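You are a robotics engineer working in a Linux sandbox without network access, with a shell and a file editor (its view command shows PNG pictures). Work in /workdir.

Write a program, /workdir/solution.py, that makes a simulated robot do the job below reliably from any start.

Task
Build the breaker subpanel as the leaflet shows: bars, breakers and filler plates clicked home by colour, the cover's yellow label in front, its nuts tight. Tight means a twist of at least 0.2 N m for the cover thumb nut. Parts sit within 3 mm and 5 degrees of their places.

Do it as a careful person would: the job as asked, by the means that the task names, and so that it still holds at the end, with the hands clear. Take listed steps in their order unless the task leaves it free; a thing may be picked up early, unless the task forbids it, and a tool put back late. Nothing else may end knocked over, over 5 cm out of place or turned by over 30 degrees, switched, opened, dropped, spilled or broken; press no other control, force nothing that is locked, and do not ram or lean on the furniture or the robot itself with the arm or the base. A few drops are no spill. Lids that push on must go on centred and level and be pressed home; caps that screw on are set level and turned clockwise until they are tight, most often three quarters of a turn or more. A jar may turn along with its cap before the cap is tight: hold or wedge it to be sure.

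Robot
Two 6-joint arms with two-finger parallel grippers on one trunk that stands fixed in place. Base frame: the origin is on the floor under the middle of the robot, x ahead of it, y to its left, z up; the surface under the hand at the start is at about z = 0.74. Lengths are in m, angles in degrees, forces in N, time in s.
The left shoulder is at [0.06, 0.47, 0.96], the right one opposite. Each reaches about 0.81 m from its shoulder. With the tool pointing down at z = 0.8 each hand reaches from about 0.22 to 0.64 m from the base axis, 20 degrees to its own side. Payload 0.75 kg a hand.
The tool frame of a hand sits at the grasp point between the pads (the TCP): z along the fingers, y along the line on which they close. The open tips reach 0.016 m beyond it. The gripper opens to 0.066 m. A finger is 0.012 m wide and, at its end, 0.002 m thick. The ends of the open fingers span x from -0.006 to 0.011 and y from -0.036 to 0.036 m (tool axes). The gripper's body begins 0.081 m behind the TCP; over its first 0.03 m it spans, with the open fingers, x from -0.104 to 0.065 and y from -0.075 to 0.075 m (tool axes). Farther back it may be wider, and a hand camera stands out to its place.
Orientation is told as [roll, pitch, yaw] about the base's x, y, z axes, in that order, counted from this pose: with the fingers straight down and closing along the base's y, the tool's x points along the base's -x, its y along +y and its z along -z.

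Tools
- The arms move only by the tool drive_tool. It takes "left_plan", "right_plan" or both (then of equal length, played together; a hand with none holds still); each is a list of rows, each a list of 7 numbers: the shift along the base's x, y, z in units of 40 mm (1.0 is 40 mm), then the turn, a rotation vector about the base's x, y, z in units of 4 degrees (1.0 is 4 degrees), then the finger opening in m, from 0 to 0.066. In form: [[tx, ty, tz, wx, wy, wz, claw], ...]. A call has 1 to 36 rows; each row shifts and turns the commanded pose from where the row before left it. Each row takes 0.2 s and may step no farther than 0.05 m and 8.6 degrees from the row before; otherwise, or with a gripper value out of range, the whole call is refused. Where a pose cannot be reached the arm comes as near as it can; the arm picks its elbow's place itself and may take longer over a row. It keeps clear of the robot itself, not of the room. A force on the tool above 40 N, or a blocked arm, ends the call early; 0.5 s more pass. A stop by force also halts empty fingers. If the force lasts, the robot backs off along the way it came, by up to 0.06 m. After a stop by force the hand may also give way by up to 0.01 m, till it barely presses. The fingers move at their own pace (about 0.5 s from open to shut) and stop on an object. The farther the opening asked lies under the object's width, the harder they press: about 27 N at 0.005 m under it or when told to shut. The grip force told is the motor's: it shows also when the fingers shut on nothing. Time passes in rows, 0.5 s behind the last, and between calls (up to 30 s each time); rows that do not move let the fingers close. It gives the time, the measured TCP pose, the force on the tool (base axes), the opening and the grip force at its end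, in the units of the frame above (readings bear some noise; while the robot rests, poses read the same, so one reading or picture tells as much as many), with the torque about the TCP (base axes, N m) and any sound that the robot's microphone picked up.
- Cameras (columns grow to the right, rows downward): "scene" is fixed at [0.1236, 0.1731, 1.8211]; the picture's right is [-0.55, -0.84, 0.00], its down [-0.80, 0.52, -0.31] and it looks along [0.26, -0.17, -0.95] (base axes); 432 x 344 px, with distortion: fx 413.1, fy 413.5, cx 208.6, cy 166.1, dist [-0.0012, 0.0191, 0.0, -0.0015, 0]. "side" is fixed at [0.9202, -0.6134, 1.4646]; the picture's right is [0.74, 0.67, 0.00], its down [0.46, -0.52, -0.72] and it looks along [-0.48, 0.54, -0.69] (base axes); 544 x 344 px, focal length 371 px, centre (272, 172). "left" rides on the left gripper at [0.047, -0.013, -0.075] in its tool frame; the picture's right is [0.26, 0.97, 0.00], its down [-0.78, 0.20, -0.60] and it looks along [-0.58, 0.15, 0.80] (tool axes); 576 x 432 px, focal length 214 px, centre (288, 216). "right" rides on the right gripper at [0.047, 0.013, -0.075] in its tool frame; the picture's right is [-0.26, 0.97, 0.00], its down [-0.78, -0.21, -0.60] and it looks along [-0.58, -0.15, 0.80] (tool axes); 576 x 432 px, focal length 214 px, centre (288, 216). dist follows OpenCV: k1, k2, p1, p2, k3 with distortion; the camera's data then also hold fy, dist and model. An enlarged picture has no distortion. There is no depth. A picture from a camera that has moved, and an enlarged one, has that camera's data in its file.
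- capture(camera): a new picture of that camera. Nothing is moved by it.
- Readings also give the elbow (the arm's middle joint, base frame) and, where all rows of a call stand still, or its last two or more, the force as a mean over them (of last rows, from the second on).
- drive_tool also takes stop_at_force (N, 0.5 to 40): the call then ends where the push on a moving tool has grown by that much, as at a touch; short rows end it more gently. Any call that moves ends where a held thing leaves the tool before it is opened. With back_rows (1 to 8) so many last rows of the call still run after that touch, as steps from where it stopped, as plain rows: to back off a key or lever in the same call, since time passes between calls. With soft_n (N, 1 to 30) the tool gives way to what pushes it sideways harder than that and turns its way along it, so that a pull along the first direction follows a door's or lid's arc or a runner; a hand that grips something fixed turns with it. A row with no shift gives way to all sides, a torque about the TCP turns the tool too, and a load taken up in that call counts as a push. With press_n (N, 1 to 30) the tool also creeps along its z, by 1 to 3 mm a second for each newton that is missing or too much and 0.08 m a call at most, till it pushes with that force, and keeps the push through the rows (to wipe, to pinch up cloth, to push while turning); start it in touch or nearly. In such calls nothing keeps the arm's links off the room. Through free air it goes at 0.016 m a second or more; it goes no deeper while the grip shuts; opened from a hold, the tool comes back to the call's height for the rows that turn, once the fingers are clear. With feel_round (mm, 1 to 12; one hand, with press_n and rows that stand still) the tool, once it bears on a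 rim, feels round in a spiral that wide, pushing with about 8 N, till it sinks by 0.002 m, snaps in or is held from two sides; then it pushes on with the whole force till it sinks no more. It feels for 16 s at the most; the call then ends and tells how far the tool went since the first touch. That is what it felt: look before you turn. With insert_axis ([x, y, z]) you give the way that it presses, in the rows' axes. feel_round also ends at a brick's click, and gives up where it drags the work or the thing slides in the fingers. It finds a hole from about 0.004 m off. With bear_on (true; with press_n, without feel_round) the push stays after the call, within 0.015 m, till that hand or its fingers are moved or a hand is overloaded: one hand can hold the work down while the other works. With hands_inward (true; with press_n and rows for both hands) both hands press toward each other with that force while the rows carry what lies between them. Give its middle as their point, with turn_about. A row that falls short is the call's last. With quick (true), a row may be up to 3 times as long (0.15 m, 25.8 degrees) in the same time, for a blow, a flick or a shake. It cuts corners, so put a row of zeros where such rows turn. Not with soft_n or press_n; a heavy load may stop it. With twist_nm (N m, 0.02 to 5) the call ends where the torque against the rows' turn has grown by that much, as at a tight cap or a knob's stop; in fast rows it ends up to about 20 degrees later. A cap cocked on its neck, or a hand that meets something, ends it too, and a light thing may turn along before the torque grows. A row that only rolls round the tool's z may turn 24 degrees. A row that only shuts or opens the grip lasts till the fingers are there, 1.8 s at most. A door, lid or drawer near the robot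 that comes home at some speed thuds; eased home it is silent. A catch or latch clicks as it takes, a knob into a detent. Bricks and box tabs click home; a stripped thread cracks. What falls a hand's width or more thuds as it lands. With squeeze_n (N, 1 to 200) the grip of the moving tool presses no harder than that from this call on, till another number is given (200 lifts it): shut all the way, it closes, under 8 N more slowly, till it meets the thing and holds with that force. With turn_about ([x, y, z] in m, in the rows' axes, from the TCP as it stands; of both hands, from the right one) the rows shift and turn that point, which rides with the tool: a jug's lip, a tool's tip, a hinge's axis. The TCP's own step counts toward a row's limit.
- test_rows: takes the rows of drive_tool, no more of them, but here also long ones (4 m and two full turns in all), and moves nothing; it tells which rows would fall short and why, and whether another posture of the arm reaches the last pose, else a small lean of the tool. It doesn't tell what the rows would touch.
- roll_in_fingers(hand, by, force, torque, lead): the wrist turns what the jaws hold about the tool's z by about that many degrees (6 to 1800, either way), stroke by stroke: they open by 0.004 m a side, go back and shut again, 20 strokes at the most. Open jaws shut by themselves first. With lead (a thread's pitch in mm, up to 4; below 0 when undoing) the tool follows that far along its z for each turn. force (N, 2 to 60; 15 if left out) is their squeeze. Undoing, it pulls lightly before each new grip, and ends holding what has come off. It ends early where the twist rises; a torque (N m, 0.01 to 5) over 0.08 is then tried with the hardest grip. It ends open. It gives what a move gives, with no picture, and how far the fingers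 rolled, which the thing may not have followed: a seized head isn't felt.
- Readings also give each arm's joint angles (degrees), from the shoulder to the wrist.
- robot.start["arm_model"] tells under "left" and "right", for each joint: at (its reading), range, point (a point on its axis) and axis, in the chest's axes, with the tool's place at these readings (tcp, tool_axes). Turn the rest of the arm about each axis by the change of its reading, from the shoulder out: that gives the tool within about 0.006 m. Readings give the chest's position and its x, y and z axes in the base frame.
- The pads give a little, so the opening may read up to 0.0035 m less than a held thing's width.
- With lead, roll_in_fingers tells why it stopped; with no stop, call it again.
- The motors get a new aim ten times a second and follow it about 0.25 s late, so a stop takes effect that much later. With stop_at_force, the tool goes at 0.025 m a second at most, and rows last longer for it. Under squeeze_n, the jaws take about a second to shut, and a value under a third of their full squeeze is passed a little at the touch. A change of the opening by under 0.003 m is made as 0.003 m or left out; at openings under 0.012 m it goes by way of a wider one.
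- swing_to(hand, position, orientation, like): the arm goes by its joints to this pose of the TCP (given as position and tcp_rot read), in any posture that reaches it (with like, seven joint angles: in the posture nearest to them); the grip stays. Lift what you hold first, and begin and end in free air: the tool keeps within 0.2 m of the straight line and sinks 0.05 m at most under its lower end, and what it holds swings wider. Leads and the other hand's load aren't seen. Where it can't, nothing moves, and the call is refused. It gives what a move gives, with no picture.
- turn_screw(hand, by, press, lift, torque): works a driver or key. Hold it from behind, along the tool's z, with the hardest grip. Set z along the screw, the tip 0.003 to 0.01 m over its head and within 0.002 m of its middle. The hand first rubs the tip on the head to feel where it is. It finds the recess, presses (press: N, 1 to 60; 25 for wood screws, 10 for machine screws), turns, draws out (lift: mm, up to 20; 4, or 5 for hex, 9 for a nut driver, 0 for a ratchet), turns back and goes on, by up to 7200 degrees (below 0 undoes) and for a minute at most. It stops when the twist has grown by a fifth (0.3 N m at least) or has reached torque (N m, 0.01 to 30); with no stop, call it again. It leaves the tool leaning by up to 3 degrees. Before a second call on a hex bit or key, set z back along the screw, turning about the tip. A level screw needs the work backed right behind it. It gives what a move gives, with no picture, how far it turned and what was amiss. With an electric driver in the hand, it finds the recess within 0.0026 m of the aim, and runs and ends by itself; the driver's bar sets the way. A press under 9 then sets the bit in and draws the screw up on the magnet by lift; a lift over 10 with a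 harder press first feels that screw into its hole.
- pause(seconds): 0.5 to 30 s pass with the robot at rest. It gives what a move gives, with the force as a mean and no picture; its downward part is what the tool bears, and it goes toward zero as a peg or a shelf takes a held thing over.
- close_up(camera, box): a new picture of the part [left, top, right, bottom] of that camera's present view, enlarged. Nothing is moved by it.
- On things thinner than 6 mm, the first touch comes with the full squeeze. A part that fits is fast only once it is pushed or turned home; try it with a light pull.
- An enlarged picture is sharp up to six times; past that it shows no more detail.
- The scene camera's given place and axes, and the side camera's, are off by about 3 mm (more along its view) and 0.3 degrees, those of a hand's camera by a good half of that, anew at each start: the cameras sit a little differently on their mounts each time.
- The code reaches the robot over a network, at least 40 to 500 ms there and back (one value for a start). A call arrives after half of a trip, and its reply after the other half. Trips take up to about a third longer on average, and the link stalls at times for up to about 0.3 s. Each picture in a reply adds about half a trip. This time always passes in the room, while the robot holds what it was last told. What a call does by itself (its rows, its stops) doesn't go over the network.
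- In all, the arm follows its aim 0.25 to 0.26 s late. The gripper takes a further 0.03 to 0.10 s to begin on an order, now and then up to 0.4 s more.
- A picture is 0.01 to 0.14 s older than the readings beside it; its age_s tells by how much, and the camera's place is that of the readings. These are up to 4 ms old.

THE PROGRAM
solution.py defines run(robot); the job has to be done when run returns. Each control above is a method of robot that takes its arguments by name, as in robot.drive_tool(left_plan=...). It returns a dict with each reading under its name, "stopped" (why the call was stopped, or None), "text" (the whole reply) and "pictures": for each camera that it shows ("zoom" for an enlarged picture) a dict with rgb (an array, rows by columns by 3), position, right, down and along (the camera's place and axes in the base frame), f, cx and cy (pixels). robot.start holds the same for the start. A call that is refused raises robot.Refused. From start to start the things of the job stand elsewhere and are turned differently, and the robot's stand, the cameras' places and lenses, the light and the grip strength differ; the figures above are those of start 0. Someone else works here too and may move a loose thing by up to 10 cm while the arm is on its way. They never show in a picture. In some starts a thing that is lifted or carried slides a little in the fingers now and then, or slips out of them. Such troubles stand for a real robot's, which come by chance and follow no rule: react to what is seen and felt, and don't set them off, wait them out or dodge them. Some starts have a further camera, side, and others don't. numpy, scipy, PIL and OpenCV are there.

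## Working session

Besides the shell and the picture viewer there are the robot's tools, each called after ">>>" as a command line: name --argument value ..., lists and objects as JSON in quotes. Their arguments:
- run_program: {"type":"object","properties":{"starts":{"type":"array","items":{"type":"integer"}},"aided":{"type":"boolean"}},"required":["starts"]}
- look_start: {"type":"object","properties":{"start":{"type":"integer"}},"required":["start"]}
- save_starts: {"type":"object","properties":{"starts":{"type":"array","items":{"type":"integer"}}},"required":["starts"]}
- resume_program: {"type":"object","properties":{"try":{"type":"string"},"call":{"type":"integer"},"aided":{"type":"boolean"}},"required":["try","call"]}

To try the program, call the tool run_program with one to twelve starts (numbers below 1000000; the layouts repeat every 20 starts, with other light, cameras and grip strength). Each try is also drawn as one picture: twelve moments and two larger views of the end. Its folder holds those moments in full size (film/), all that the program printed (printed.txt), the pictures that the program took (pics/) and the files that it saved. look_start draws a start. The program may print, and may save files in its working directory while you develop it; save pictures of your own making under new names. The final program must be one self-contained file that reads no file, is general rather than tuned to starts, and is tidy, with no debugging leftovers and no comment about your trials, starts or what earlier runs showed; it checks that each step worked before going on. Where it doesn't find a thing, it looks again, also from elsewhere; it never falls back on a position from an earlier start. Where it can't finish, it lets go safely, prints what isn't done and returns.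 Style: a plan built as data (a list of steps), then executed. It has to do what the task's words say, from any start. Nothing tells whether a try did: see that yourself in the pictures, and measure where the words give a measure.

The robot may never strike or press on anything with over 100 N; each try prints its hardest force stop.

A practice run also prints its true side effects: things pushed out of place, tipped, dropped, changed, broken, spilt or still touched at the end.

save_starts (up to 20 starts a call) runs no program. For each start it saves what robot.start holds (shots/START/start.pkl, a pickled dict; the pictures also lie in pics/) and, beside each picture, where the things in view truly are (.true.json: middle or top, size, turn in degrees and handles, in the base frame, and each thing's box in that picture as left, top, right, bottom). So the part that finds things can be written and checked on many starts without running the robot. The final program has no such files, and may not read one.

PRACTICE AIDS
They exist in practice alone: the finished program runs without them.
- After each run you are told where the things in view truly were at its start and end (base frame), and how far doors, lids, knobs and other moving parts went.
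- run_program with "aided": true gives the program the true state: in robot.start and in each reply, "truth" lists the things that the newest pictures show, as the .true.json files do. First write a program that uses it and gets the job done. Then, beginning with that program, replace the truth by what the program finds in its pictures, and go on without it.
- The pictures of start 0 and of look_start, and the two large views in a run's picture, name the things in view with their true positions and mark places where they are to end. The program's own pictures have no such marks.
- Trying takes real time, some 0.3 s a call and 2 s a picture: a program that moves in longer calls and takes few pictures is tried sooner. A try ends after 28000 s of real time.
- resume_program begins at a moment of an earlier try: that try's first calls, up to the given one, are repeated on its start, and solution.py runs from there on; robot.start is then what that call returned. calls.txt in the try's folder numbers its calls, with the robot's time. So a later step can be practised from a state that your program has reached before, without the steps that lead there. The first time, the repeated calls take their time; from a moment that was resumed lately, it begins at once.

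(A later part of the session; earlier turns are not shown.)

>>> run_program --starts '[101,102,104,105,107,108,110,112,113,115,117,119]' --aided true

```text
start 101: the program ran to its end; ended at 3212 s after 1996 calls; force stops 0; side effects: none; picture: runs/024_start101/film.png
truly, at the start (base frame, m): panel cover middle [0.585, -0.315, 0.773], turned -90.0 degrees; twenty amp breaker middle [0.548, 0.25, 0.786], turned -90.0 degrees; twenty amp breaker middle [0.66, 0.31, 0.786], turned -90.0 degrees; thirty amp breaker middle [0.436, 0.37, 0.786], turned -90.0 degrees; fifteen amp breaker middle [0.66, 0.19, 0.786], turned -90.0 degrees; fifteen amp breaker middle [0.66, 0.37, 0.786], turned -90.0 degrees; twenty amp breaker middle [0.429, 0.308, 0.764], turned 19.0 degrees; fifteen amp breaker middle [0.548, 0.31, 0.786], turned -90.0 degrees; thirty amp breaker middle [0.66, 0.25, 0.786], turned -90.0 degrees; twenty amp breaker middle [0.548, 0.37, 0.786], turned -90.0 degrees; fifteen amp breaker middle [0.548, 0.19, 0.786], turned -90.0 degrees; main breaker middle [0.436, 0.232, 0.786], turned -90.0 degrees; neutral bar middle [0.437, 0.1, 0.758], turned 27.0 degrees; ground bar middle [0.42, -0.04, 0.76], turned 0.0 degrees; cover thumb nut middle [0.417, -0.155, 0.759], turned -90.0 degrees; cover thumb nut middle [0.417, -0.213, 0.759], turned -90.0 degrees
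truly, at the end (base frame, m): panel cover middle [0.589, 0.006, 0.815], turned -90.0 degrees; twenty amp breaker middle [0.633, 0.033, 0.799], turned -89.0 degrees; twenty amp breaker middle [0.547, 0.059, 0.799], turned -90.0 degrees; thirty amp breaker middle [0.548, 0.006, 0.799], turned 91.0 degrees; fifteen amp breaker middle [0.547, 0.032, 0.799], turned -90.0 degrees; fifteen amp breaker middle [0.547, 0.085, 0.799], turned -90.0 degrees; twenty amp breaker middle [0.548, -0.02, 0.799], turned -89.0 degrees; fifteen amp breaker middle [0.548, -0.046, 0.799], turned 91.0 degrees; thirty amp breaker middle [0.634, -0.02, 0.799], turned -90.0 degrees; twenty amp breaker middle [0.634, 0.006, 0.799], turned -91.0 degrees; fifteen amp breaker middle [0.634, -0.046, 0.799], turned -90.0 degrees; main breaker middle [0.633, 0.072, 0.799], turned -89.0 degrees; ground bar middle [0.591, -0.115, 0.786], turned -90.0 degrees; cover thumb nut middle [0.501, 0.14, 0.815], turned 2.0 degrees; cover thumb nut middle [0.68, -0.128, 0.821], turned -89.0 degrees; cover thumb nut middle [0.502, -0.128, 0.815], turned -119.0 degrees
white bar: it is not where it was; looking again
silver nut: it has not stayed on its stud; looking again
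silver nut: it does not go in; looking again
silver nut: it does not go in; looking again
silver nut: it does not go in; looking again
silver nut: it does not go in; looking again
silver nut: it does not go in; looking again
silver nut: it does not go in; looking again
silver nut: it does not go in; looking again
silver nut: it does not go in; looking again
silver nut: it does not go in; looking again
silver nut: it does not go in; looking again
silver nut: it does not go in; looking again
silver nut: it does not go in; looking again
silver nut: it does not go in; looking again
Not done ('start', 'nut', 'silver')
silver nut: it has not stayed on its stud; looking again
silver nut: it is not to be seen; looking again
silver nut: it is not to be seen; looking again
silver nut: it is not to be seen; looking again
silver nut: it is not to be seen; looking again
silver nut: it is not to be seen; looking again
silver nut: it is not to be seen; looking again
silver nut: it is not to be seen; looking again
silver nut: it is not to be seen; looking again
silver nut: it is not to be seen; looking again
silver nut: it is not to be seen; looking again
silver nut: it is not to be seen; looking again
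silver nut: it is not to be seen; looking again
Not done ('start', 'nut', 'silver')

start 102: the program ran to its end; ended at 956 s after 820 calls; force stops 1, the hardest at 40 N; side effects: none; picture: runs/024_start102/film.png
truly, at the start (base frame, m): panel cover middle [0.535, -0.265, 0.773], turned -90.0 degrees; twenty amp breaker middle [0.498, 0.3, 0.786], turned -90.0 degrees; twenty amp breaker middle [0.61, 0.36, 0.786], turned -90.0 degrees; thirty amp breaker middle [0.386, 0.42, 0.786], turned -90.0 degrees; fifteen amp breaker middle [0.61, 0.24, 0.786], turned -90.0 degrees; fifteen amp breaker middle [0.61, 0.42, 0.786], turned -90.0 degrees; twenty amp breaker middle [0.386, 0.36, 0.786], turned -90.0 degrees; fifteen amp breaker middle [0.498, 0.36, 0.786], turned -90.0 degrees; thirty amp breaker middle [0.592, 0.288, 0.764], turned 33.0 degrees; twenty amp breaker middle [0.498, 0.42, 0.786], turned -90.0 degrees; fifteen amp breaker middle [0.498, 0.24, 0.786], turned -90.0 degrees; main breaker middle [0.399, 0.267, 0.778], turned 13.0 degrees; neutral bar middle [0.37, 0.155, 0.76], turned 0.0 degrees; ground bar middle [0.37, 0.01, 0.76], turned 0.0 degrees; cover thumb nut middle [0.367, -0.105, 0.759], turned -90.0 degrees; cover thumb nut middle [0.363, -0.151, 0.759], turned -59.0 degrees
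truly, at the end (base frame, m): panel cover middle [0.535, -0.265, 0.773], turned -90.0 degrees; twenty amp breaker middle [0.498, 0.293, 0.788], turned -91.0 degrees; twenty amp breaker middle [0.583, 0.082, 0.799], turned -89.0 degrees; thirty amp breaker middle [0.582, 0.029, 0.799], turned 91.0 degrees; fifteen amp breaker middle [0.497, 0.082, 0.799], turned -90.0 degrees; fifteen amp breaker middle [0.497, 0.134, 0.799], turned -90.0 degrees; twenty amp breaker middle [0.582, 0.055, 0.799], turned 92.0 degrees; fifteen amp breaker middle [0.496, 0.33, 0.785], turned -90.0 degrees; thirty amp breaker middle [0.496, 0.055, 0.799], turned -89.0 degrees; twenty amp breaker middle [0.497, 0.108, 0.799], turned -90.0 degrees; fifteen amp breaker middle [0.583, 0.003, 0.798], turned -91.0 degrees; main breaker middle [0.583, 0.121, 0.799], turned 89.0 degrees; neutral bar middle [0.54, 0.176, 0.786], turned 90.0 degrees; ground bar middle [0.539, -0.066, 0.786], turned -90.0 degrees; cover thumb nut middle [0.367, -0.105, 0.759], turned -90.0 degrees; cover thumb nut middle [0.363, -0.151, 0.759], turned -59.0 degrees
blue breaker: it does not click home; looking again
blue breaker: it has slipped out; looking again
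red breaker: it is not where it was; looking again
red breaker: it is not to be seen; looking again
red breaker: it is not to be seen; looking again
red breaker: it is not to be seen; looking again
red breaker: it is not to be seen; looking again
red breaker: it is not to be seen; looking again
red breaker: it is not to be seen; looking again
red breaker: it is not to be seen; looking again
red breaker: it is not to be seen; looking again
red breaker: it is not to be seen; looking again
red breaker: it is not to be seen; looking again
red breaker: it is not to be seen; looking again
red breaker: it is not to be seen; looking again
red breaker: it is not to be seen; looking again
Not done ('click', 'breaker', 'red')
blue breaker: it is not to be seen; looking again
blue breaker: it is not to be seen; looking again
blue breaker: it is not to be seen; looking again
blue breaker: it is not to be seen; looking again
blue breaker: it is not to be seen; looking again
blue breaker: it is not to be seen; looking again
blue breaker: it is not to be seen; looking again
blue breaker: it is not to be seen; looking again
blue breaker: it is not to be seen; looking again
blue breaker: it is not to be seen; looking again
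blue breaker: it is not to be seen; looking again
blue breaker: it is not to be seen; looking again
blue breaker: it is not to be seen; looking again
blue breaker: it is not to be seen; looking again
Not done ('click', 'breaker', 'blue')

start 104: the program ran to its end; ended at 2225 s after 1078 calls; force stops 0; side effects: none; picture: runs/024_start104/film.png
truly, at the start (base frame, m): panel cover middle [0.485, -0.365, 0.773], turned -90.0 degrees; twenty amp breaker middle [0.448, 0.2, 0.786], turned -90.0 degrees; twenty amp breaker middle [0.56, 0.26, 0.786], turned -90.0 degrees; thirty amp breaker middle [0.336, 0.32, 0.786], turned -90.0 degrees; fifteen amp breaker middle [0.56, 0.14, 0.786], turned -90.0 degrees; fifteen amp breaker middle [0.56, 0.32, 0.786], turned -90.0 degrees; twenty amp breaker middle [0.336, 0.26, 0.786], turned -90.0 degrees; fifteen amp breaker middle [0.448, 0.26, 0.786], turned -90.0 degrees; thirty amp breaker middle [0.542, 0.195, 0.764], turned 19.0 degrees; twenty amp breaker middle [0.448, 0.32, 0.786], turned -90.0 degrees; fifteen amp breaker middle [0.448, 0.14, 0.786], turned -90.0 degrees; main breaker middle [0.348, 0.198, 0.778], turned 34.0 degrees; neutral bar middle [0.32, 0.055, 0.76], turned 0.0 degrees; ground bar middle [0.32, -0.09, 0.76], turned 0.0 degrees; cover thumb nut middle [0.317, -0.205, 0.759], turned -90.0 degrees; cover thumb nut middle [0.317, -0.263, 0.759], turned -90.0 degrees
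truly, at the end (base frame, m): panel cover middle [0.491, -0.045, 0.815], turned -90.0 degrees; twenty amp breaker middle [0.534, -0.045, 0.799], turned 90.0 degrees; twenty amp breaker middle [0.448, 0.007, 0.799], turned -90.0 degrees; thirty amp breaker middle [0.534, -0.071, 0.799], turned 89.0 degrees; fifteen amp breaker middle [0.448, -0.019, 0.799], turned -89.0 degrees; fifteen amp breaker middle [0.448, 0.034, 0.799], turned -91.0 degrees; twenty amp breaker middle [0.534, -0.019, 0.799], turned 91.0 degrees; fifteen amp breaker middle [0.448, -0.097, 0.799], turned 89.0 degrees; thirty amp breaker middle [0.448, -0.045, 0.799], turned -90.0 degrees; twenty amp breaker middle [0.448, -0.071, 0.799], turned 89.0 degrees; fifteen amp breaker middle [0.534, -0.098, 0.799], turned 90.0 degrees; main breaker middle [0.534, 0.02, 0.799], turned 89.0 degrees; neutral bar middle [0.492, 0.076, 0.786], turned 90.0 degrees; ground bar middle [0.491, -0.166, 0.786], turned -90.0 degrees; cover thumb nut middle [0.403, 0.089, 0.815], turned -178.0 degrees; cover thumb nut middle [0.58, -0.179, 0.815], turned -116.0 degrees
green bar: it is not where it was; looking again
steel cover: the fingers do not get to it; looking again

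start 105: the program ran to its end; ended at 2456 s after 1213 calls; force stops 0; side effects: none; picture: runs/024_start105/film.png
truly, at the start (base frame, m): panel cover middle [0.535, -0.365, 0.773], turned -90.0 degrees; twenty amp breaker middle [0.498, 0.2, 0.786], turned -90.0 degrees; twenty amp breaker middle [0.61, 0.26, 0.786], turned -90.0 degrees; thirty amp breaker middle [0.368, 0.329, 0.764], turned 78.0 degrees; fifteen amp breaker middle [0.61, 0.14, 0.786], turned -90.0 degrees; fifteen amp breaker middle [0.61, 0.32, 0.786], turned -90.0 degrees; twenty amp breaker middle [0.386, 0.26, 0.786], turned -90.0 degrees; fifteen amp breaker middle [0.498, 0.26, 0.786], turned -90.0 degrees; thirty amp breaker middle [0.61, 0.2, 0.786], turned -90.0 degrees; twenty amp breaker middle [0.498, 0.32, 0.786], turned -90.0 degrees; fifteen amp breaker middle [0.498, 0.14, 0.786], turned -90.0 degrees; main breaker middle [0.37, 0.191, 0.778], turned 38.0 degrees; neutral bar middle [0.354, 0.054, 0.758], turned 145.0 degrees; ground bar middle [0.385, -0.081, 0.758], turned 29.0 degrees; cover thumb nut middle [0.367, -0.205, 0.759], turned -90.0 degrees; cover thumb nut middle [0.367, -0.263, 0.759], turned -90.0 degrees
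truly, at the end (base frame, m): panel cover middle [0.538, -0.044, 0.815], turned -89.0 degrees; twenty amp breaker middle [0.582, -0.018, 0.799], turned -91.0 degrees; twenty amp breaker middle [0.496, 0.008, 0.799], turned -89.0 degrees; thirty amp breaker middle [0.496, -0.045, 0.799], turned 89.0 degrees; fifteen amp breaker middle [0.496, -0.018, 0.799], turned -89.0 degrees; fifteen amp breaker middle [0.496, 0.034, 0.799], turned -89.0 degrees; twenty amp breaker middle [0.582, -0.044, 0.799], turned 89.0 degrees; fifteen amp breaker middle [0.497, -0.097, 0.799], turned 90.0 degrees; thirty amp breaker middle [0.582, -0.07, 0.799], turned 89.0 degrees; twenty amp breaker middle [0.496, -0.071, 0.799], turned 89.0 degrees; fifteen amp breaker middle [0.583, -0.096, 0.799], turned 90.0 degrees; main breaker middle [0.582, 0.022, 0.799], turned 90.0 degrees; cover thumb nut middle [0.449, 0.089, 0.815], turned 180.0 degrees; cover thumb nut middle [0.629, -0.178, 0.815], turned 167.0 degrees; cover thumb nut middle [0.627, 0.09, 0.815], turned -66.0 degrees; cover thumb nut middle [0.451, -0.179, 0.815], turned -119.0 degrees
silver nut: it is not where it was; looking again

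start 107: the program ran to its end; ended at 2002 s after 1024 calls; force stops 0; side effects: none; picture: runs/024_start107/film.png
truly, at the start (base frame, m): panel cover middle [0.535, -0.265, 0.773], turned -90.0 degrees; twenty amp breaker middle [0.498, 0.3, 0.786], turned -90.0 degrees; twenty amp breaker middle [0.61, 0.36, 0.786], turned -90.0 degrees; thirty amp breaker middle [0.386, 0.42, 0.786], turned -90.0 degrees; fifteen amp breaker middle [0.61, 0.24, 0.786], turned -90.0 degrees; fifteen amp breaker middle [0.61, 0.42, 0.786], turned -90.0 degrees; twenty amp breaker middle [0.386, 0.36, 0.786], turned -90.0 degrees; fifteen amp breaker middle [0.498, 0.36, 0.786], turned -90.0 degrees; thirty amp breaker middle [0.61, 0.3, 0.786], turned -90.0 degrees; twenty amp breaker middle [0.498, 0.42, 0.786], turned -90.0 degrees; fifteen amp breaker middle [0.498, 0.24, 0.786], turned -90.0 degrees; main breaker middle [0.386, 0.282, 0.786], turned -90.0 degrees; neutral bar middle [0.359, 0.187, 0.758], turned 57.0 degrees; ground bar middle [0.356, 0.082, 0.758], turned -177.0 degrees; cover thumb nut middle [0.367, -0.105, 0.759], turned -90.0 degrees; cover thumb nut middle [0.353, -0.157, 0.759], turned 53.0 degrees
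truly, at the end (base frame, m): panel cover middle [0.541, 0.054, 0.815], turned -90.0 degrees; twenty amp breaker middle [0.499, 0.028, 0.799], turned -91.0 degrees; twenty amp breaker middle [0.585, 0.081, 0.799], turned -89.0 degrees; thirty amp breaker middle [0.585, 0.028, 0.799], turned 91.0 degrees; fifteen amp breaker middle [0.499, 0.002, 0.799], turned -89.0 degrees; fifteen amp breaker middle [0.498, 0.133, 0.799], turned -89.0 degrees; twenty amp breaker middle [0.585, 0.054, 0.799], turned 91.0 degrees; fifteen amp breaker middle [0.499, 0.08, 0.799], turned -90.0 degrees; thirty amp breaker middle [0.499, 0.054, 0.799], turned -90.0 degrees; twenty amp breaker middle [0.498, 0.107, 0.799], turned -90.0 degrees; fifteen amp breaker middle [0.585, 0.002, 0.799], turned -89.0 degrees; main breaker middle [0.584, 0.12, 0.799], turned 90.0 degrees; neutral bar middle [0.541, 0.175, 0.786], turned -90.0 degrees; ground bar middle [0.542, -0.067, 0.786], turned 90.0 degrees; cover thumb nut middle [0.452, 0.188, 0.815], turned -56.0 degrees; cover thumb nut middle [0.453, -0.08, 0.815], turned 32.0 degrees

start 108: the program ran to its end; ended at 1994 s after 955 calls; force stops 0; side effects: none; picture: runs/024_start108/film.png
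truly, at the start (base frame, m): panel cover middle [0.485, -0.215, 0.773], turned -90.0 degrees; twenty amp breaker middle [0.448, 0.35, 0.786], turned -90.0 degrees; twenty amp breaker middle [0.56, 0.41, 0.786], turned -90.0 degrees; thirty amp breaker middle [0.336, 0.47, 0.786], turned -90.0 degrees; fifteen amp breaker middle [0.56, 0.29, 0.786], turned -90.0 degrees; fifteen amp breaker middle [0.56, 0.47, 0.786], turned -90.0 degrees; twenty amp breaker middle [0.336, 0.41, 0.786], turned -90.0 degrees; fifteen amp breaker middle [0.448, 0.41, 0.786], turned -90.0 degrees; thirty amp breaker middle [0.548, 0.349, 0.764], turned 38.0 degrees; twenty amp breaker middle [0.448, 0.47, 0.786], turned -90.0 degrees; fifteen amp breaker middle [0.448, 0.29, 0.786], turned -90.0 degrees; main breaker middle [0.336, 0.332, 0.786], turned -90.0 degrees; neutral bar middle [0.32, 0.205, 0.76], turned 0.0 degrees; ground bar middle [0.32, 0.06, 0.76], turned 0.0 degrees; cover thumb nut middle [0.317, -0.055, 0.759], turned -90.0 degrees; cover thumb nut middle [0.3, -0.107, 0.759], turned 139.0 degrees
truly, at the end (base frame, m): panel cover middle [0.488, 0.106, 0.815], turned -91.0 degrees; twenty amp breaker middle [0.445, 0.079, 0.799], turned -90.0 degrees; twenty amp breaker middle [0.532, 0.105, 0.799], turned -90.0 degrees; thirty amp breaker middle [0.531, 0.079, 0.799], turned 90.0 degrees; fifteen amp breaker middle [0.531, 0.053, 0.799], turned -90.0 degrees; fifteen amp breaker middle [0.446, 0.184, 0.799], turned -91.0 degrees; twenty amp breaker middle [0.446, 0.158, 0.799], turned -91.0 degrees; fifteen amp breaker middle [0.446, 0.132, 0.799], turned -90.0 degrees; thirty amp breaker middle [0.446, 0.106, 0.799], turned 90.0 degrees; twenty amp breaker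 middle [0.532, 0.131, 0.799], turned -90.0 degrees; fifteen amp breaker middle [0.445, 0.053, 0.799], turned -90.0 degrees; main breaker middle [0.532, 0.171, 0.799], turned -90.0 degrees; cover thumb nut middle [0.399, -0.028, 0.815], turned 20.0 degrees; cover thumb nut middle [0.4, 0.24, 0.815], turned 167.0 degrees; cover thumb nut middle [0.577, -0.029, 0.815], turned 147.0 degrees; cover thumb nut middle [0.578, 0.239, 0.815], turned -51.0 degrees
silver nut: it is not where it was; looking again

start 110: the program ran to its end; ended at 2201 s after 976 calls; force stops 0; side effects: none; picture: runs/024_start110/film.png
truly, at the start (base frame, m): panel cover middle [0.485, -0.265, 0.773], turned -90.0 degrees; twenty amp breaker middle [0.448, 0.3, 0.786], turned -90.0 degrees; twenty amp breaker middle [0.56, 0.36, 0.786], turned -90.0 degrees; thirty amp breaker middle [0.344, 0.428, 0.764], turned 47.0 degrees; fifteen amp breaker middle [0.56, 0.24, 0.786], turned -90.0 degrees; fifteen amp breaker middle [0.538, 0.415, 0.764], turned 35.0 degrees; twenty amp breaker middle [0.336, 0.36, 0.786], turned -90.0 degrees; fifteen amp breaker middle [0.448, 0.36, 0.786], turned -90.0 degrees; thirty amp breaker middle [0.56, 0.3, 0.786], turned -90.0 degrees; twenty amp breaker middle [0.448, 0.42, 0.786], turned -90.0 degrees; fifteen amp breaker middle [0.448, 0.24, 0.786], turned -90.0 degrees; main breaker middle [0.346, 0.289, 0.778], turned 13.0 degrees; neutral bar middle [0.32, 0.155, 0.76], turned 0.0 degrees; ground bar middle [0.32, 0.01, 0.76], turned 0.0 degrees; cover thumb nut middle [0.317, -0.105, 0.759], turned -90.0 degrees; cover thumb nut middle [0.317, -0.163, 0.759], turned -90.0 degrees
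truly, at the end (base frame, m): panel cover middle [0.491, 0.054, 0.815], turned -91.0 degrees; twenty amp breaker middle [0.448, 0.028, 0.799], turned -91.0 degrees; twenty amp breaker middle [0.534, 0.054, 0.799], turned -90.0 degrees; thirty amp breaker middle [0.448, 0.055, 0.799], turned 90.0 degrees; fifteen amp breaker middle [0.449, 0.081, 0.799], turned -91.0 degrees; fifteen amp breaker middle [0.448, 0.002, 0.799], turned 90.0 degrees; twenty amp breaker middle [0.449, 0.107, 0.799], turned -91.0 degrees; fifteen amp breaker middle [0.534, 0.002, 0.799], turned 91.0 degrees; thirty amp breaker middle [0.534, 0.028, 0.799], turned -89.0 degrees; twenty amp breaker middle [0.535, 0.08, 0.799], turned -91.0 degrees; fifteen amp breaker middle [0.449, 0.133, 0.799], turned -91.0 degrees; main breaker middle [0.535, 0.119, 0.799], turned -89.0 degrees; neutral bar middle [0.492, 0.175, 0.786], turned 90.0 degrees; ground bar middle [0.491, -0.067, 0.786], turned -91.0 degrees; cover thumb nut middle [0.403, 0.189, 0.815], turned -88.0 degrees; cover thumb nut middle [0.579, -0.08, 0.815], turned 153.0 degrees
green breaker: it is not to be seen; looking again

start 112: the program ran to its end; ended at 2048 s after 945 calls; force stops 0; side effects: none; picture: runs/024_start112/film.png
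truly, at the start (base frame, m): panel cover middle [0.485, -0.315, 0.773], turned -90.0 degrees; twenty amp breaker middle [0.448, 0.25, 0.786], turned -90.0 degrees; twenty amp breaker middle [0.56, 0.31, 0.786], turned -90.0 degrees; thirty amp breaker middle [0.336, 0.37, 0.786], turned -90.0 degrees; fifteen amp breaker middle [0.56, 0.19, 0.786], turned -90.0 degrees; fifteen amp breaker middle [0.549, 0.375, 0.764], turned 63.0 degrees; twenty amp breaker middle [0.336, 0.31, 0.786], turned -90.0 degrees; fifteen amp breaker middle [0.448, 0.31, 0.786], turned -90.0 degrees; thirty amp breaker middle [0.56, 0.25, 0.786], turned -90.0 degrees; twenty amp breaker middle [0.448, 0.37, 0.786], turned -90.0 degrees; fifteen amp breaker middle [0.448, 0.19, 0.786], turned -90.0 degrees; main breaker middle [0.336, 0.232, 0.786], turned -90.0 degrees; neutral bar middle [0.32, 0.105, 0.76], turned 0.0 degrees; ground bar middle [0.318, -0.009, 0.758], turned 63.0 degrees; cover thumb nut middle [0.317, -0.155, 0.759], turned -90.0 degrees; cover thumb nut middle [0.297, -0.208, 0.759], turned -81.0 degrees
truly, at the end (base frame, m): panel cover middle [0.492, 0.004, 0.815], turned -90.0 degrees; twenty amp breaker middle [0.449, 0.057, 0.799], turned -90.0 degrees; twenty amp breaker middle [0.535, 0.03, 0.799], turned -89.0 degrees; thirty amp breaker middle [0.535, -0.022, 0.799], turned 91.0 degrees; fifteen amp breaker middle [0.449, 0.03, 0.799], turned -90.0 degrees; fifteen amp breaker middle [0.449, -0.048, 0.799], turned 89.0 degrees; twenty amp breaker middle [0.449, -0.022, 0.799], turned -89.0 degrees; fifteen amp breaker middle [0.449, 0.083, 0.799], turned -90.0 degrees; thirty amp breaker middle [0.449, 0.004, 0.799], turned -90.0 degrees; twenty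 amp breaker middle [0.535, 0.004, 0.799], turned 90.0 degrees; fifteen amp breaker middle [0.535, -0.048, 0.799], turned 91.0 degrees; main breaker middle [0.535, 0.07, 0.799], turned 90.0 degrees; neutral bar middle [0.492, 0.125, 0.786], turned 90.0 degrees; ground bar middle [0.492, -0.117, 0.786], turned 90.0 degrees; cover thumb nut middle [0.403, 0.138, 0.815], turned -57.0 degrees; cover thumb nut middle [0.581, -0.13, 0.815], turned -154.0 degrees

start 113: the program ran to its end; ended at 2295 s after 1164 calls; force stops 0; side effects: none; picture: runs/024_start113/film.png
truly, at the start (base frame, m): panel cover middle [0.535, -0.315, 0.773], turned -90.0 degrees; twenty amp breaker middle [0.498, 0.25, 0.786], turned -90.0 degrees; twenty amp breaker middle [0.61, 0.31, 0.786], turned -90.0 degrees; thirty amp breaker middle [0.386, 0.37, 0.786], turned -90.0 degrees; fifteen amp breaker middle [0.602, 0.197, 0.764], turned 71.0 degrees; fifteen amp breaker middle [0.61, 0.37, 0.786], turned -90.0 degrees; twenty amp breaker middle [0.386, 0.31, 0.786], turned -90.0 degrees; fifteen amp breaker middle [0.498, 0.31, 0.786], turned -90.0 degrees; thirty amp breaker middle [0.61, 0.25, 0.786], turned -90.0 degrees; twenty amp breaker middle [0.498, 0.37, 0.786], turned -90.0 degrees; fifteen amp breaker middle [0.498, 0.19, 0.786], turned -90.0 degrees; main breaker middle [0.386, 0.232, 0.786], turned -90.0 degrees; neutral bar middle [0.368, 0.119, 0.758], turned 161.0 degrees; ground bar middle [0.37, -0.04, 0.76], turned 0.0 degrees; cover thumb nut middle [0.367, -0.155, 0.759], turned -90.0 degrees; cover thumb nut middle [0.367, -0.213, 0.759], turned -90.0 degrees
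truly, at the end (base frame, m): panel cover middle [0.54, 0.006, 0.815], turned -90.0 degrees; twenty amp breaker middle [0.584, 0.006, 0.799], turned 90.0 degrees; twenty amp breaker middle [0.498, 0.059, 0.799], turned -90.0 degrees; thirty amp breaker middle [0.498, 0.006, 0.799], turned 90.0 degrees; fifteen amp breaker middle [0.498, -0.046, 0.799], turned -89.0 degrees; fifteen amp breaker middle [0.498, 0.085, 0.799], turned -90.0 degrees; twenty amp breaker middle [0.584, 0.033, 0.799], turned 91.0 degrees; fifteen amp breaker middle [0.498, 0.033, 0.799], turned -90.0 degrees; thirty amp breaker middle [0.584, -0.02, 0.799], turned -90.0 degrees; twenty amp breaker middle [0.498, -0.02, 0.799], turned 90.0 degrees; fifteen amp breaker middle [0.584, -0.046, 0.799], turned 89.0 degrees; main breaker middle [0.584, 0.072, 0.799], turned 90.0 degrees; cover thumb nut middle [0.452, -0.128, 0.815], turned -100.0 degrees; cover thumb nut middle [0.452, 0.14, 0.815], turned 41.0 degrees; cover thumb nut middle [0.63, -0.127, 0.815], turned -27.0 degrees; cover thumb nut middle [0.63, 0.141, 0.815], turned -45.0 degrees
red breaker: it does not click home; looking again
orange filler: it is not where it was; looking again

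start 115: the program ran to its end; ended at 2756 s after 1309 calls; force stops 0; side effects: none; picture: runs/024_start115/film.png
truly, at the start (base frame, m): panel cover middle [0.535, -0.215, 0.773], turned -90.0 degrees; twenty amp breaker middle [0.498, 0.35, 0.786], turned -90.0 degrees; twenty amp breaker middle [0.61, 0.41, 0.786], turned -90.0 degrees; thirty amp breaker middle [0.386, 0.47, 0.786], turned -90.0 degrees; fifteen amp breaker middle [0.61, 0.29, 0.786], turned -90.0 degrees; fifteen amp breaker middle [0.61, 0.47, 0.786], turned -90.0 degrees; twenty amp breaker middle [0.386, 0.41, 0.786], turned -90.0 degrees; fifteen amp breaker middle [0.498, 0.41, 0.786], turned -90.0 degrees; thirty amp breaker middle [0.61, 0.35, 0.786], turned -90.0 degrees; twenty amp breaker middle [0.498, 0.47, 0.786], turned -90.0 degrees; fifteen amp breaker middle [0.498, 0.29, 0.786], turned -90.0 degrees; main breaker middle [0.386, 0.332, 0.786], turned -90.0 degrees; neutral bar middle [0.354, 0.242, 0.758], turned -170.0 degrees; ground bar middle [0.37, 0.06, 0.76], turned 0.0 degrees; cover thumb nut middle [0.367, -0.055, 0.759], turned -90.0 degrees; cover thumb nut middle [0.367, -0.113, 0.759], turned -90.0 degrees
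truly, at the end (base frame, m): panel cover middle [0.54, 0.105, 0.815], turned -91.0 degrees; twenty amp breaker middle [0.583, 0.104, 0.799], turned 89.0 degrees; twenty amp breaker middle [0.584, 0.13, 0.799], turned -90.0 degrees; thirty amp breaker middle [0.497, 0.105, 0.799], turned -91.0 degrees; fifteen amp breaker middle [0.497, 0.053, 0.799], turned 89.0 degrees; fifteen amp breaker middle [0.498, 0.131, 0.799], turned -91.0 degrees; twenty amp breaker middle [0.497, 0.079, 0.799], turned -91.0 degrees; fifteen amp breaker middle [0.498, 0.184, 0.799], turned -91.0 degrees; thirty amp breaker middle [0.583, 0.078, 0.799], turned -90.0 degrees; twenty amp breaker middle [0.498, 0.157, 0.799], turned -91.0 degrees; fifteen amp breaker middle [0.583, 0.051, 0.799], turned -90.0 degrees; main breaker middle [0.584, 0.169, 0.799], turned 90.0 degrees; cover thumb nut middle [0.453, 0.24, 0.815], turned -75.0 degrees; cover thumb nut middle [0.627, -0.031, 0.815], turned 2.0 degrees; cover thumb nut middle [0.449, -0.028, 0.815], turned -107.0 degrees; cover thumb nut middle [0.631, 0.237, 0.815], turned -85.0 degrees
yellow main: it has slipped out; looking again
blue breaker: it has slipped out; looking again
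silver nut: the fingers do not get to it; looking again

start 117: the program ran to its end; ended at 2318 s after 1112 calls; force stops 0; side effects: none; picture: runs/024_start117/film.png
truly, at the start (base frame, m): panel cover middle [0.485, -0.365, 0.773], turned -90.0 degrees; twenty amp breaker middle [0.448, 0.2, 0.786], turned -90.0 degrees; twenty amp breaker middle [0.56, 0.26, 0.786], turned -90.0 degrees; thirty amp breaker middle [0.336, 0.32, 0.786], turned -90.0 degrees; fifteen amp breaker middle [0.56, 0.14, 0.786], turned -90.0 degrees; fifteen amp breaker middle [0.56, 0.32, 0.786], turned -90.0 degrees; twenty amp breaker middle [0.336, 0.26, 0.786], turned -90.0 degrees; fifteen amp breaker middle [0.448, 0.26, 0.786], turned -90.0 degrees; thirty amp breaker middle [0.56, 0.2, 0.786], turned -90.0 degrees; twenty amp breaker middle [0.445, 0.314, 0.764], turned 19.0 degrees; fifteen amp breaker middle [0.448, 0.14, 0.786], turned -90.0 degrees; main breaker middle [0.336, 0.182, 0.786], turned -90.0 degrees; neutral bar middle [0.32, 0.055, 0.76], turned 0.0 degrees; ground bar middle [0.32, -0.09, 0.76], turned 0.0 degrees; cover thumb nut middle [0.317, -0.205, 0.759], turned -90.0 degrees; cover thumb nut middle [0.304, -0.262, 0.759], turned 19.0 degrees
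truly, at the end (base frame, m): panel cover middle [0.488, -0.043, 0.815], turned -90.0 degrees; twenty amp breaker middle [0.532, -0.043, 0.799], turned 90.0 degrees; twenty amp breaker middle [0.446, 0.009, 0.799], turned -90.0 degrees; thirty amp breaker middle [0.446, -0.043, 0.799], turned 90.0 degrees; fifteen amp breaker middle [0.446, -0.017, 0.799], turned -89.0 degrees; fifteen amp breaker middle [0.446, 0.035, 0.799], turned -90.0 degrees; twenty amp breaker middle [0.532, -0.017, 0.799], turned 91.0 degrees; fifteen amp breaker middle [0.446, -0.096, 0.799], turned 90.0 degrees; thirty amp breaker middle [0.532, -0.069, 0.799], turned 90.0 degrees; twenty amp breaker middle [0.444, 0.314, 0.764], turned 5.0 degrees; fifteen amp breaker middle [0.532, -0.096, 0.799], turned 90.0 degrees; main breaker middle [0.532, 0.022, 0.799], turned 91.0 degrees; neutral bar middle [0.489, 0.078, 0.786], turned 90.0 degrees; ground bar middle [0.489, -0.164, 0.786], turned -90.0 degrees; cover thumb nut middle [0.4, 0.09, 0.815], turned 179.0 degrees; cover thumb nut middle [0.578, -0.177, 0.815], turned -71.0 degrees
blue breaker: it has slipped out; looking again
red breaker: no hand gets to it; looking again
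red breaker: no hand gets to it; looking again
red breaker: no hand gets to it; looking again
red breaker: no hand gets to it; looking again
red breaker: no hand gets to it; looking again
red breaker: no hand gets to it; looking again
red breaker: no hand gets to it; looking again
red breaker: no hand gets to it; looking again
red breaker: no hand gets to it; looking again
red breaker: no hand gets to it; looking again
red breaker: no hand gets to it; looking again
red breaker: no hand gets to it; looking again
red breaker: no hand gets to it; looking again
red breaker: no hand gets to it; looking again
Not done ('click', 'breaker', 'red')

start 119: the program ran to its end; ended at 2930 s after 1302 calls; force stops 0; side effects: none; picture: runs/024_start119/film.png
truly, at the start (base frame, m): panel cover middle [0.585, -0.315, 0.773], turned -90.0 degrees; twenty amp breaker middle [0.548, 0.25, 0.786], turned -90.0 degrees; twenty amp breaker middle [0.66, 0.31, 0.786], turned -90.0 degrees; thirty amp breaker middle [0.436, 0.37, 0.786], turned -90.0 degrees; fifteen amp breaker middle [0.66, 0.19, 0.786], turned -90.0 degrees; fifteen amp breaker middle [0.66, 0.37, 0.786], turned -90.0 degrees; twenty amp breaker middle [0.436, 0.31, 0.786], turned -90.0 degrees; fifteen amp breaker middle [0.548, 0.31, 0.786], turned -90.0 degrees; thirty amp breaker middle [0.66, 0.25, 0.786], turned -90.0 degrees; twenty amp breaker middle [0.548, 0.37, 0.786], turned -90.0 degrees; fifteen amp breaker middle [0.527, 0.204, 0.764], turned 98.0 degrees; main breaker middle [0.413, 0.215, 0.778], turned 25.0 degrees; neutral bar middle [0.403, 0.11, 0.758], turned 40.0 degrees; ground bar middle [0.42, -0.04, 0.76], turned 0.0 degrees; cover thumb nut middle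 [0.4, -0.138, 0.759], turned -129.0 degrees; cover thumb nut middle [0.417, -0.213, 0.759], turned -90.0 degrees
truly, at the end (base frame, m): panel cover middle [0.59, 0.005, 0.815], turned -90.0 degrees; twenty amp breaker middle [0.634, 0.006, 0.799], turned 90.0 degrees; twenty amp breaker middle [0.548, 0.058, 0.799], turned -90.0 degrees; thirty amp breaker middle [0.548, 0.006, 0.799], turned 90.0 degrees; fifteen amp breaker middle [0.634, -0.046, 0.799], turned -91.0 degrees; fifteen amp breaker middle [0.548, 0.084, 0.799], turned -90.0 degrees; twenty amp breaker middle [0.634, 0.032, 0.799], turned -91.0 degrees; fifteen amp breaker middle [0.548, 0.032, 0.799], turned -90.0 degrees; thirty amp breaker middle [0.634, -0.02, 0.799], turned -91.0 degrees; twenty amp breaker middle [0.548, -0.02, 0.799], turned -90.0 degrees; fifteen amp breaker middle [0.548, -0.047, 0.799], turned -89.0 degrees; main breaker middle [0.634, 0.071, 0.799], turned -90.0 degrees; ground bar middle [0.591, -0.115, 0.786], turned -90.0 degrees; cover thumb nut middle [0.502, -0.128, 0.815], turned -154.0 degrees; cover thumb nut middle [0.502, 0.14, 0.815], turned -57.0 degrees; cover thumb nut middle [0.68, -0.128, 0.815], turned 154.0 degrees
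orange filler: it does not go in; looking again
```

```bash
cd /workdir && cp -r src src_024 && grep -h "END cpu" runs/024*/log.txt | tr '\n' ' '; for s in 104 105 107 108; do echo == $s; grep "RESULT silver\|^STROKE\|TRUE cover thumb\|nut at\|^wind.*False\|^wind 0.4\|stopped" runs/024_start$s/log.txt | sed 's/the commanded pose.*//; s/cover thumb nut//; s/heard.stopped//' | grep -v snap | awk '/STROKE/{p=1} p' | cut -c1-130 | head -32; done
```

```text
END cpu 241 END cpu 271 END cpu 152 END cpu 174 END cpu 114 END cpu 112 END cpu 121 END cpu 113 END cpu 139 END cpu 135 END cpu 152 END cpu 164 == 104
STROKE right 247.5 lean 0
nut at [0.0 0.3 5.3]
    None stopped in row 29 (right hand): the torque grew by the amount asked; 
wind 0.15 False [ 0.5 -0.1  0.3] w 24.3 -0.05 1207.7
nut at [0.1 0.2 0.4]
wind 0.44999999999999996 True [ 0.4 -0.1 -2.0] w 24.3 0.27 1222.7
wind 0.44999999999999996 True [ 0.5  0.3 -0.5] w 24.3 0.33 1230.8
      TRUE  [-173.0 -160.0    7.0] yaw -90.0 tilt 0 foot 0
      TRUE  [-91.0 133.0  94.0] yaw -165.0 tilt 0 foot 87
      TRUE  [-92.0 133.0  93.0] yaw -166.0 tilt 2 foot 85
      TRUE  [-89.0 134.0  69.0] yaw -166.0 tilt 0 foot 62
RESULT silver nut [1.0 0.3 5.6] [-0.4  0.3  0.0]
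STROKE left 247.5 lean 0
      TRUE  [-89.0 134.0  69.0] yaw -166.0 tilt 0 foot 62
nut at [0.6 0.3 4.6]
    None stopped in row 28 (left hand): the torque grew by the amount asked; 
wind 0.15 False [-1.1 -0.3  0.3] w 24.3 -0.23 1474.5
      TRUE  [-88.0 134.0  63.0] yaw -171.0 tilt 0 foot 56
nut at [0.3 0.0 0.8]
wind 0.44999999999999996 True [-0.6 -0.9 -1.5] w 24.2 0.28 1489.5
wind 0.44999999999999996 True [-0.5 -0.6 -1.6] w 24.3 0.2 1497.5
      TRUE  [-88.0 134.0  63.0] yaw -178.0 tilt 0 foot 56
      TRUE  [-173.0 -218.0    7.0] yaw -90.0 tilt 0 foot 0
      TRUE  [  89.0 -135.0   95.0] yaw -105.0 tilt 0 foot 88
      TRUE  [  89.0 -134.0   69.0] yaw -105.0 tilt 0 foot 62
RESULT silver nut [0.2 0.5 5.2] [-0.4  0.6  0.0]
STROKE right 150.0 lean 10
      TRUE  [  89.0 -134.0   69.0] yaw -105.0 tilt 0 foot 62
nut at [-0.1  0.1  5.4]
    None stopped in row 7 (right hand): the torque grew by the amount asked; 
wind 0.15 False [1.0 1.6 2.1] w 24.3 -0.15 1748.5
      TRUE  [  90.0 -134.0   63.0] yaw -107.0 tilt 0 foot 56
== 105
STROKE right 247.5 lean 0
nut at [0.1 0.0 5.0]
    None stopped in row 32 (right hand): the torque grew by the amount asked; 
wind 0.15 False [ 0.6 -1.6  1.0] w 24.4 -0.27 1326.2
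nut at [ 0.3 -0.1  0.3]
wind 0.44999999999999996 True [-2.0 -0.8 -1.7] w 24.4 0.47 1341.5
wind 0.44999999999999996 True [ 0.6 -0.0 -0.6] w 24.4 0.44 1350.1
      TRUE  [-173.0 -160.0    7.0] yaw -90.0 tilt 0 foot 0
      TRUE  [-89.0 133.0  97.0] yaw -165.0 tilt 0 foot 90
      TRUE  [-89.0 134.0  69.0] yaw -165.0 tilt 0 foot 62
RESULT silver nut [1.9 0.7 5.0] [-0.1  0.0 -0.0]
STROKE left 247.5 lean 0
      TRUE  [-89.0 134.0  69.0] yaw -165.0 tilt 0 foot 62
nut at [ 0.7 -0.1  4.4]
    None stopped in row 33 (left hand): the torque grew by the amount asked; 
wind 0.15 False [-0.5  0.7 -1.5] w 24.4 -0.27 1579.7
      TRUE  [-91.0 134.0  63.0] yaw -168.0 tilt 0 foot 56
nut at [ 0.7 -0.3  0.5]
wind 0.44999999999999996 True [-0.3  4.5  0.3] w 24.1 0.25 1595.4
wind 0.44999999999999996 True [-0.0  4.1  1.0] w 24.1 0.18 1604.4
      TRUE  [-91.0 134.0  63.0] yaw 179.0 tilt 0 foot 56
      TRUE  [-173.0 -218.0    7.0] yaw -90.0 tilt 0 foot 0
      TRUE  [  89.0 -134.0   96.0] yaw -180.0 tilt 0 foot 89
      TRUE  [  89.0 -133.0   69.0] yaw 180.0 tilt 0 foot 62
RESULT silver nut [ 1.2 -0.2  5.7] [-0.0  0.0 -0.0]
STROKE right 112.5 lean 30
      TRUE  [  89.0 -133.0   69.0] yaw 180.0 tilt 0 foot 62
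nut at [0.6 0.1 4.9]
    None stopped in row 3 (right hand): the torque grew by the amount asked; 
wind 0.15 False [-0.8  3.1  1.5] w 24.4 -0.13 1887.9
      TRUE  [  88.0 -133.0   63.0] yaw 174.0 tilt 0 foot 56
nut at [ 0.7 -0.4 -0.0]
== 107
STROKE right 240.0 lean 0
      TRUE  [ -89.0 -134.0   69.0] yaw 55.0 tilt 0 foot 62
nut at [0.1 0.4 4.9]
    None stopped in row 5 (right hand): the torque grew by the amount asked; 
wind 0.15 False [-0.1 -1.3  0.3] w 24.6 -0.25 929.1
      TRUE  [ -89.0 -135.0   63.0] yaw 35.0 tilt 0 foot 56
nut at [0.5 0.2 0.4]
wind 0.44999999999999996 True [0.5 0.1 0.5] w 24.6 0.11 948.7
wind 0.44999999999999996 True [1.0 0.2 2.8] w 24.6 0.15 957.5
      TRUE  [ -89.0 -135.0   63.0] yaw 31.0 tilt 0 foot 56
      TRUE  [-173.0 -160.0    7.0] yaw -90.0 tilt 0 foot 0
      TRUE  [-89.0 132.0  96.0] yaw -45.0 tilt 0 foot 89
      TRUE  [-90.0 133.0  69.0] yaw -44.0 tilt 0 foot 62
RESULT silver nut [1.2 0.1 5.6] [-0.2  0.7  0.0]
STROKE left 247.5 lean 0
      TRUE  [-90.0 133.0  69.0] yaw -44.0 tilt 0 foot 62
nut at [0.5 0.3 4.8]
    None stopped in row 30 (left hand): the torque grew by the amount asked; 
wind 0.15 False [-0.3  0.9  1.1] w 24.6 -0.15 1179.4
      TRUE  [-90.0 133.0  63.0] yaw -52.0 tilt 0 foot 56
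nut at [0.6 0.2 0.7]
wind 0.44999999999999996 True [ 1.0  1.3 -1.0] w 25.0 0.19 1194.6
wind 0.44999999999999996 True [ 0.8  1.4 -0.6] w 25.0 0.16 1204.2
      TRUE  [-90.0 133.0  63.0] yaw -56.0 tilt 0 foot 56
RESULT silver nut [ 0.6 -0.0  5.8] [-0.1 -0.1  0.0]
STROKE right 82.5 lean 40
nut at [0.9 0.2 6.2]
    None stopped in row 3 (right hand): the torque grew by the amount asked; 
wind 0.15 False [-0.5  4.1  1.9] w 25.0 -0.18 1535.1
nut at [ 0.6 -0.2 -0.0]
wind 0.44999999999999996 True [1.0 0.6 1.0] w 24.6 0.26 1546.9
wind 0.44999999999999996 True [-0.0  0.4  1.1] w 24.6 0.22 1555.7
== 108
STROKE right 247.5 lean 0
      TRUE  [ -89.0 -135.0   69.0] yaw -106.0 tilt 0 foot 62
nut at [0.1 0.4 4.7]
    None stopped in row 24 (right hand): the torque grew by the amount asked; 
wind 0.15 False [ 0.7 -0.2  0.0] w 24.5 -0.12 843.6
      TRUE  [ -89.0 -135.0   63.0] yaw 27.0 tilt 0 foot 56
nut at [ 0.4 -0.4  0.0]
wind 0.44999999999999996 True [-0.5 -0.4 -2.1] w 24.8 0.34 858.8
wind 0.44999999999999996 True [-0.2 -0.2 -1.3] w 24.8 0.33 869.3
      TRUE  [ -90.0 -135.0   63.0] yaw 20.0 tilt 0 foot 56
      TRUE  [-190.0 -212.0    7.0] yaw 139.0 tilt 0 foot 0
      TRUE  [-89.0 134.0  94.0] yaw -175.0 tilt 0 foot 87
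      TRUE  [-89.0 133.0  69.0] yaw -173.0 tilt 0 foot 62
RESULT silver nut [ 0.3 -0.8  5.4] [-0.0  0.4 -0.0]
STROKE left 247.5 lean 0
      TRUE  [-89.0 133.0  69.0] yaw -173.0 tilt 0 foot 62
nut at [0.2 0.1 4.5]
    None stopped in row 27 (left hand): the torque grew by the amount asked; 
wind 0.15 False [-0.2 -2.2  1.7] w 24.3 -0.22 1113.4
      TRUE  [-90.0 133.0  63.0] yaw -180.0 tilt 0 foot 56
nut at [-0.1 -0.7  0.1]
wind 0.44999999999999996 True [-3.0  4.9 -0.3] w 24.0 0.41 1129.5
    None stopped in row 4 (left hand): the torque grew by the amount asked; 
wind 0.44999999999999996 False [-0.9 -0.3 -0.7] w 24.3 -0.03 1137.0
      TRUE  [-90.0 134.0  63.0] yaw 167.0 tilt 0 foot 56
RESULT silver nut [1.8 0.3 5.8] [-0.3  0.6 -0.0]
STROKE right 82.5 lean 40
nut at [ 1.4 -0.0  5.8]
    None stopped in row 2 (right hand): the torque grew by the amount asked; 
wind 0.15 False [-2.1  2.6  2.2] w 24.3 -0.34 1470.1
nut at [ 0.9 -0.4 -0.3]
wind 0.44999999999999996 True [ 0.5 -1.8 -0.0] w 24.3 0.18 1482.9
```

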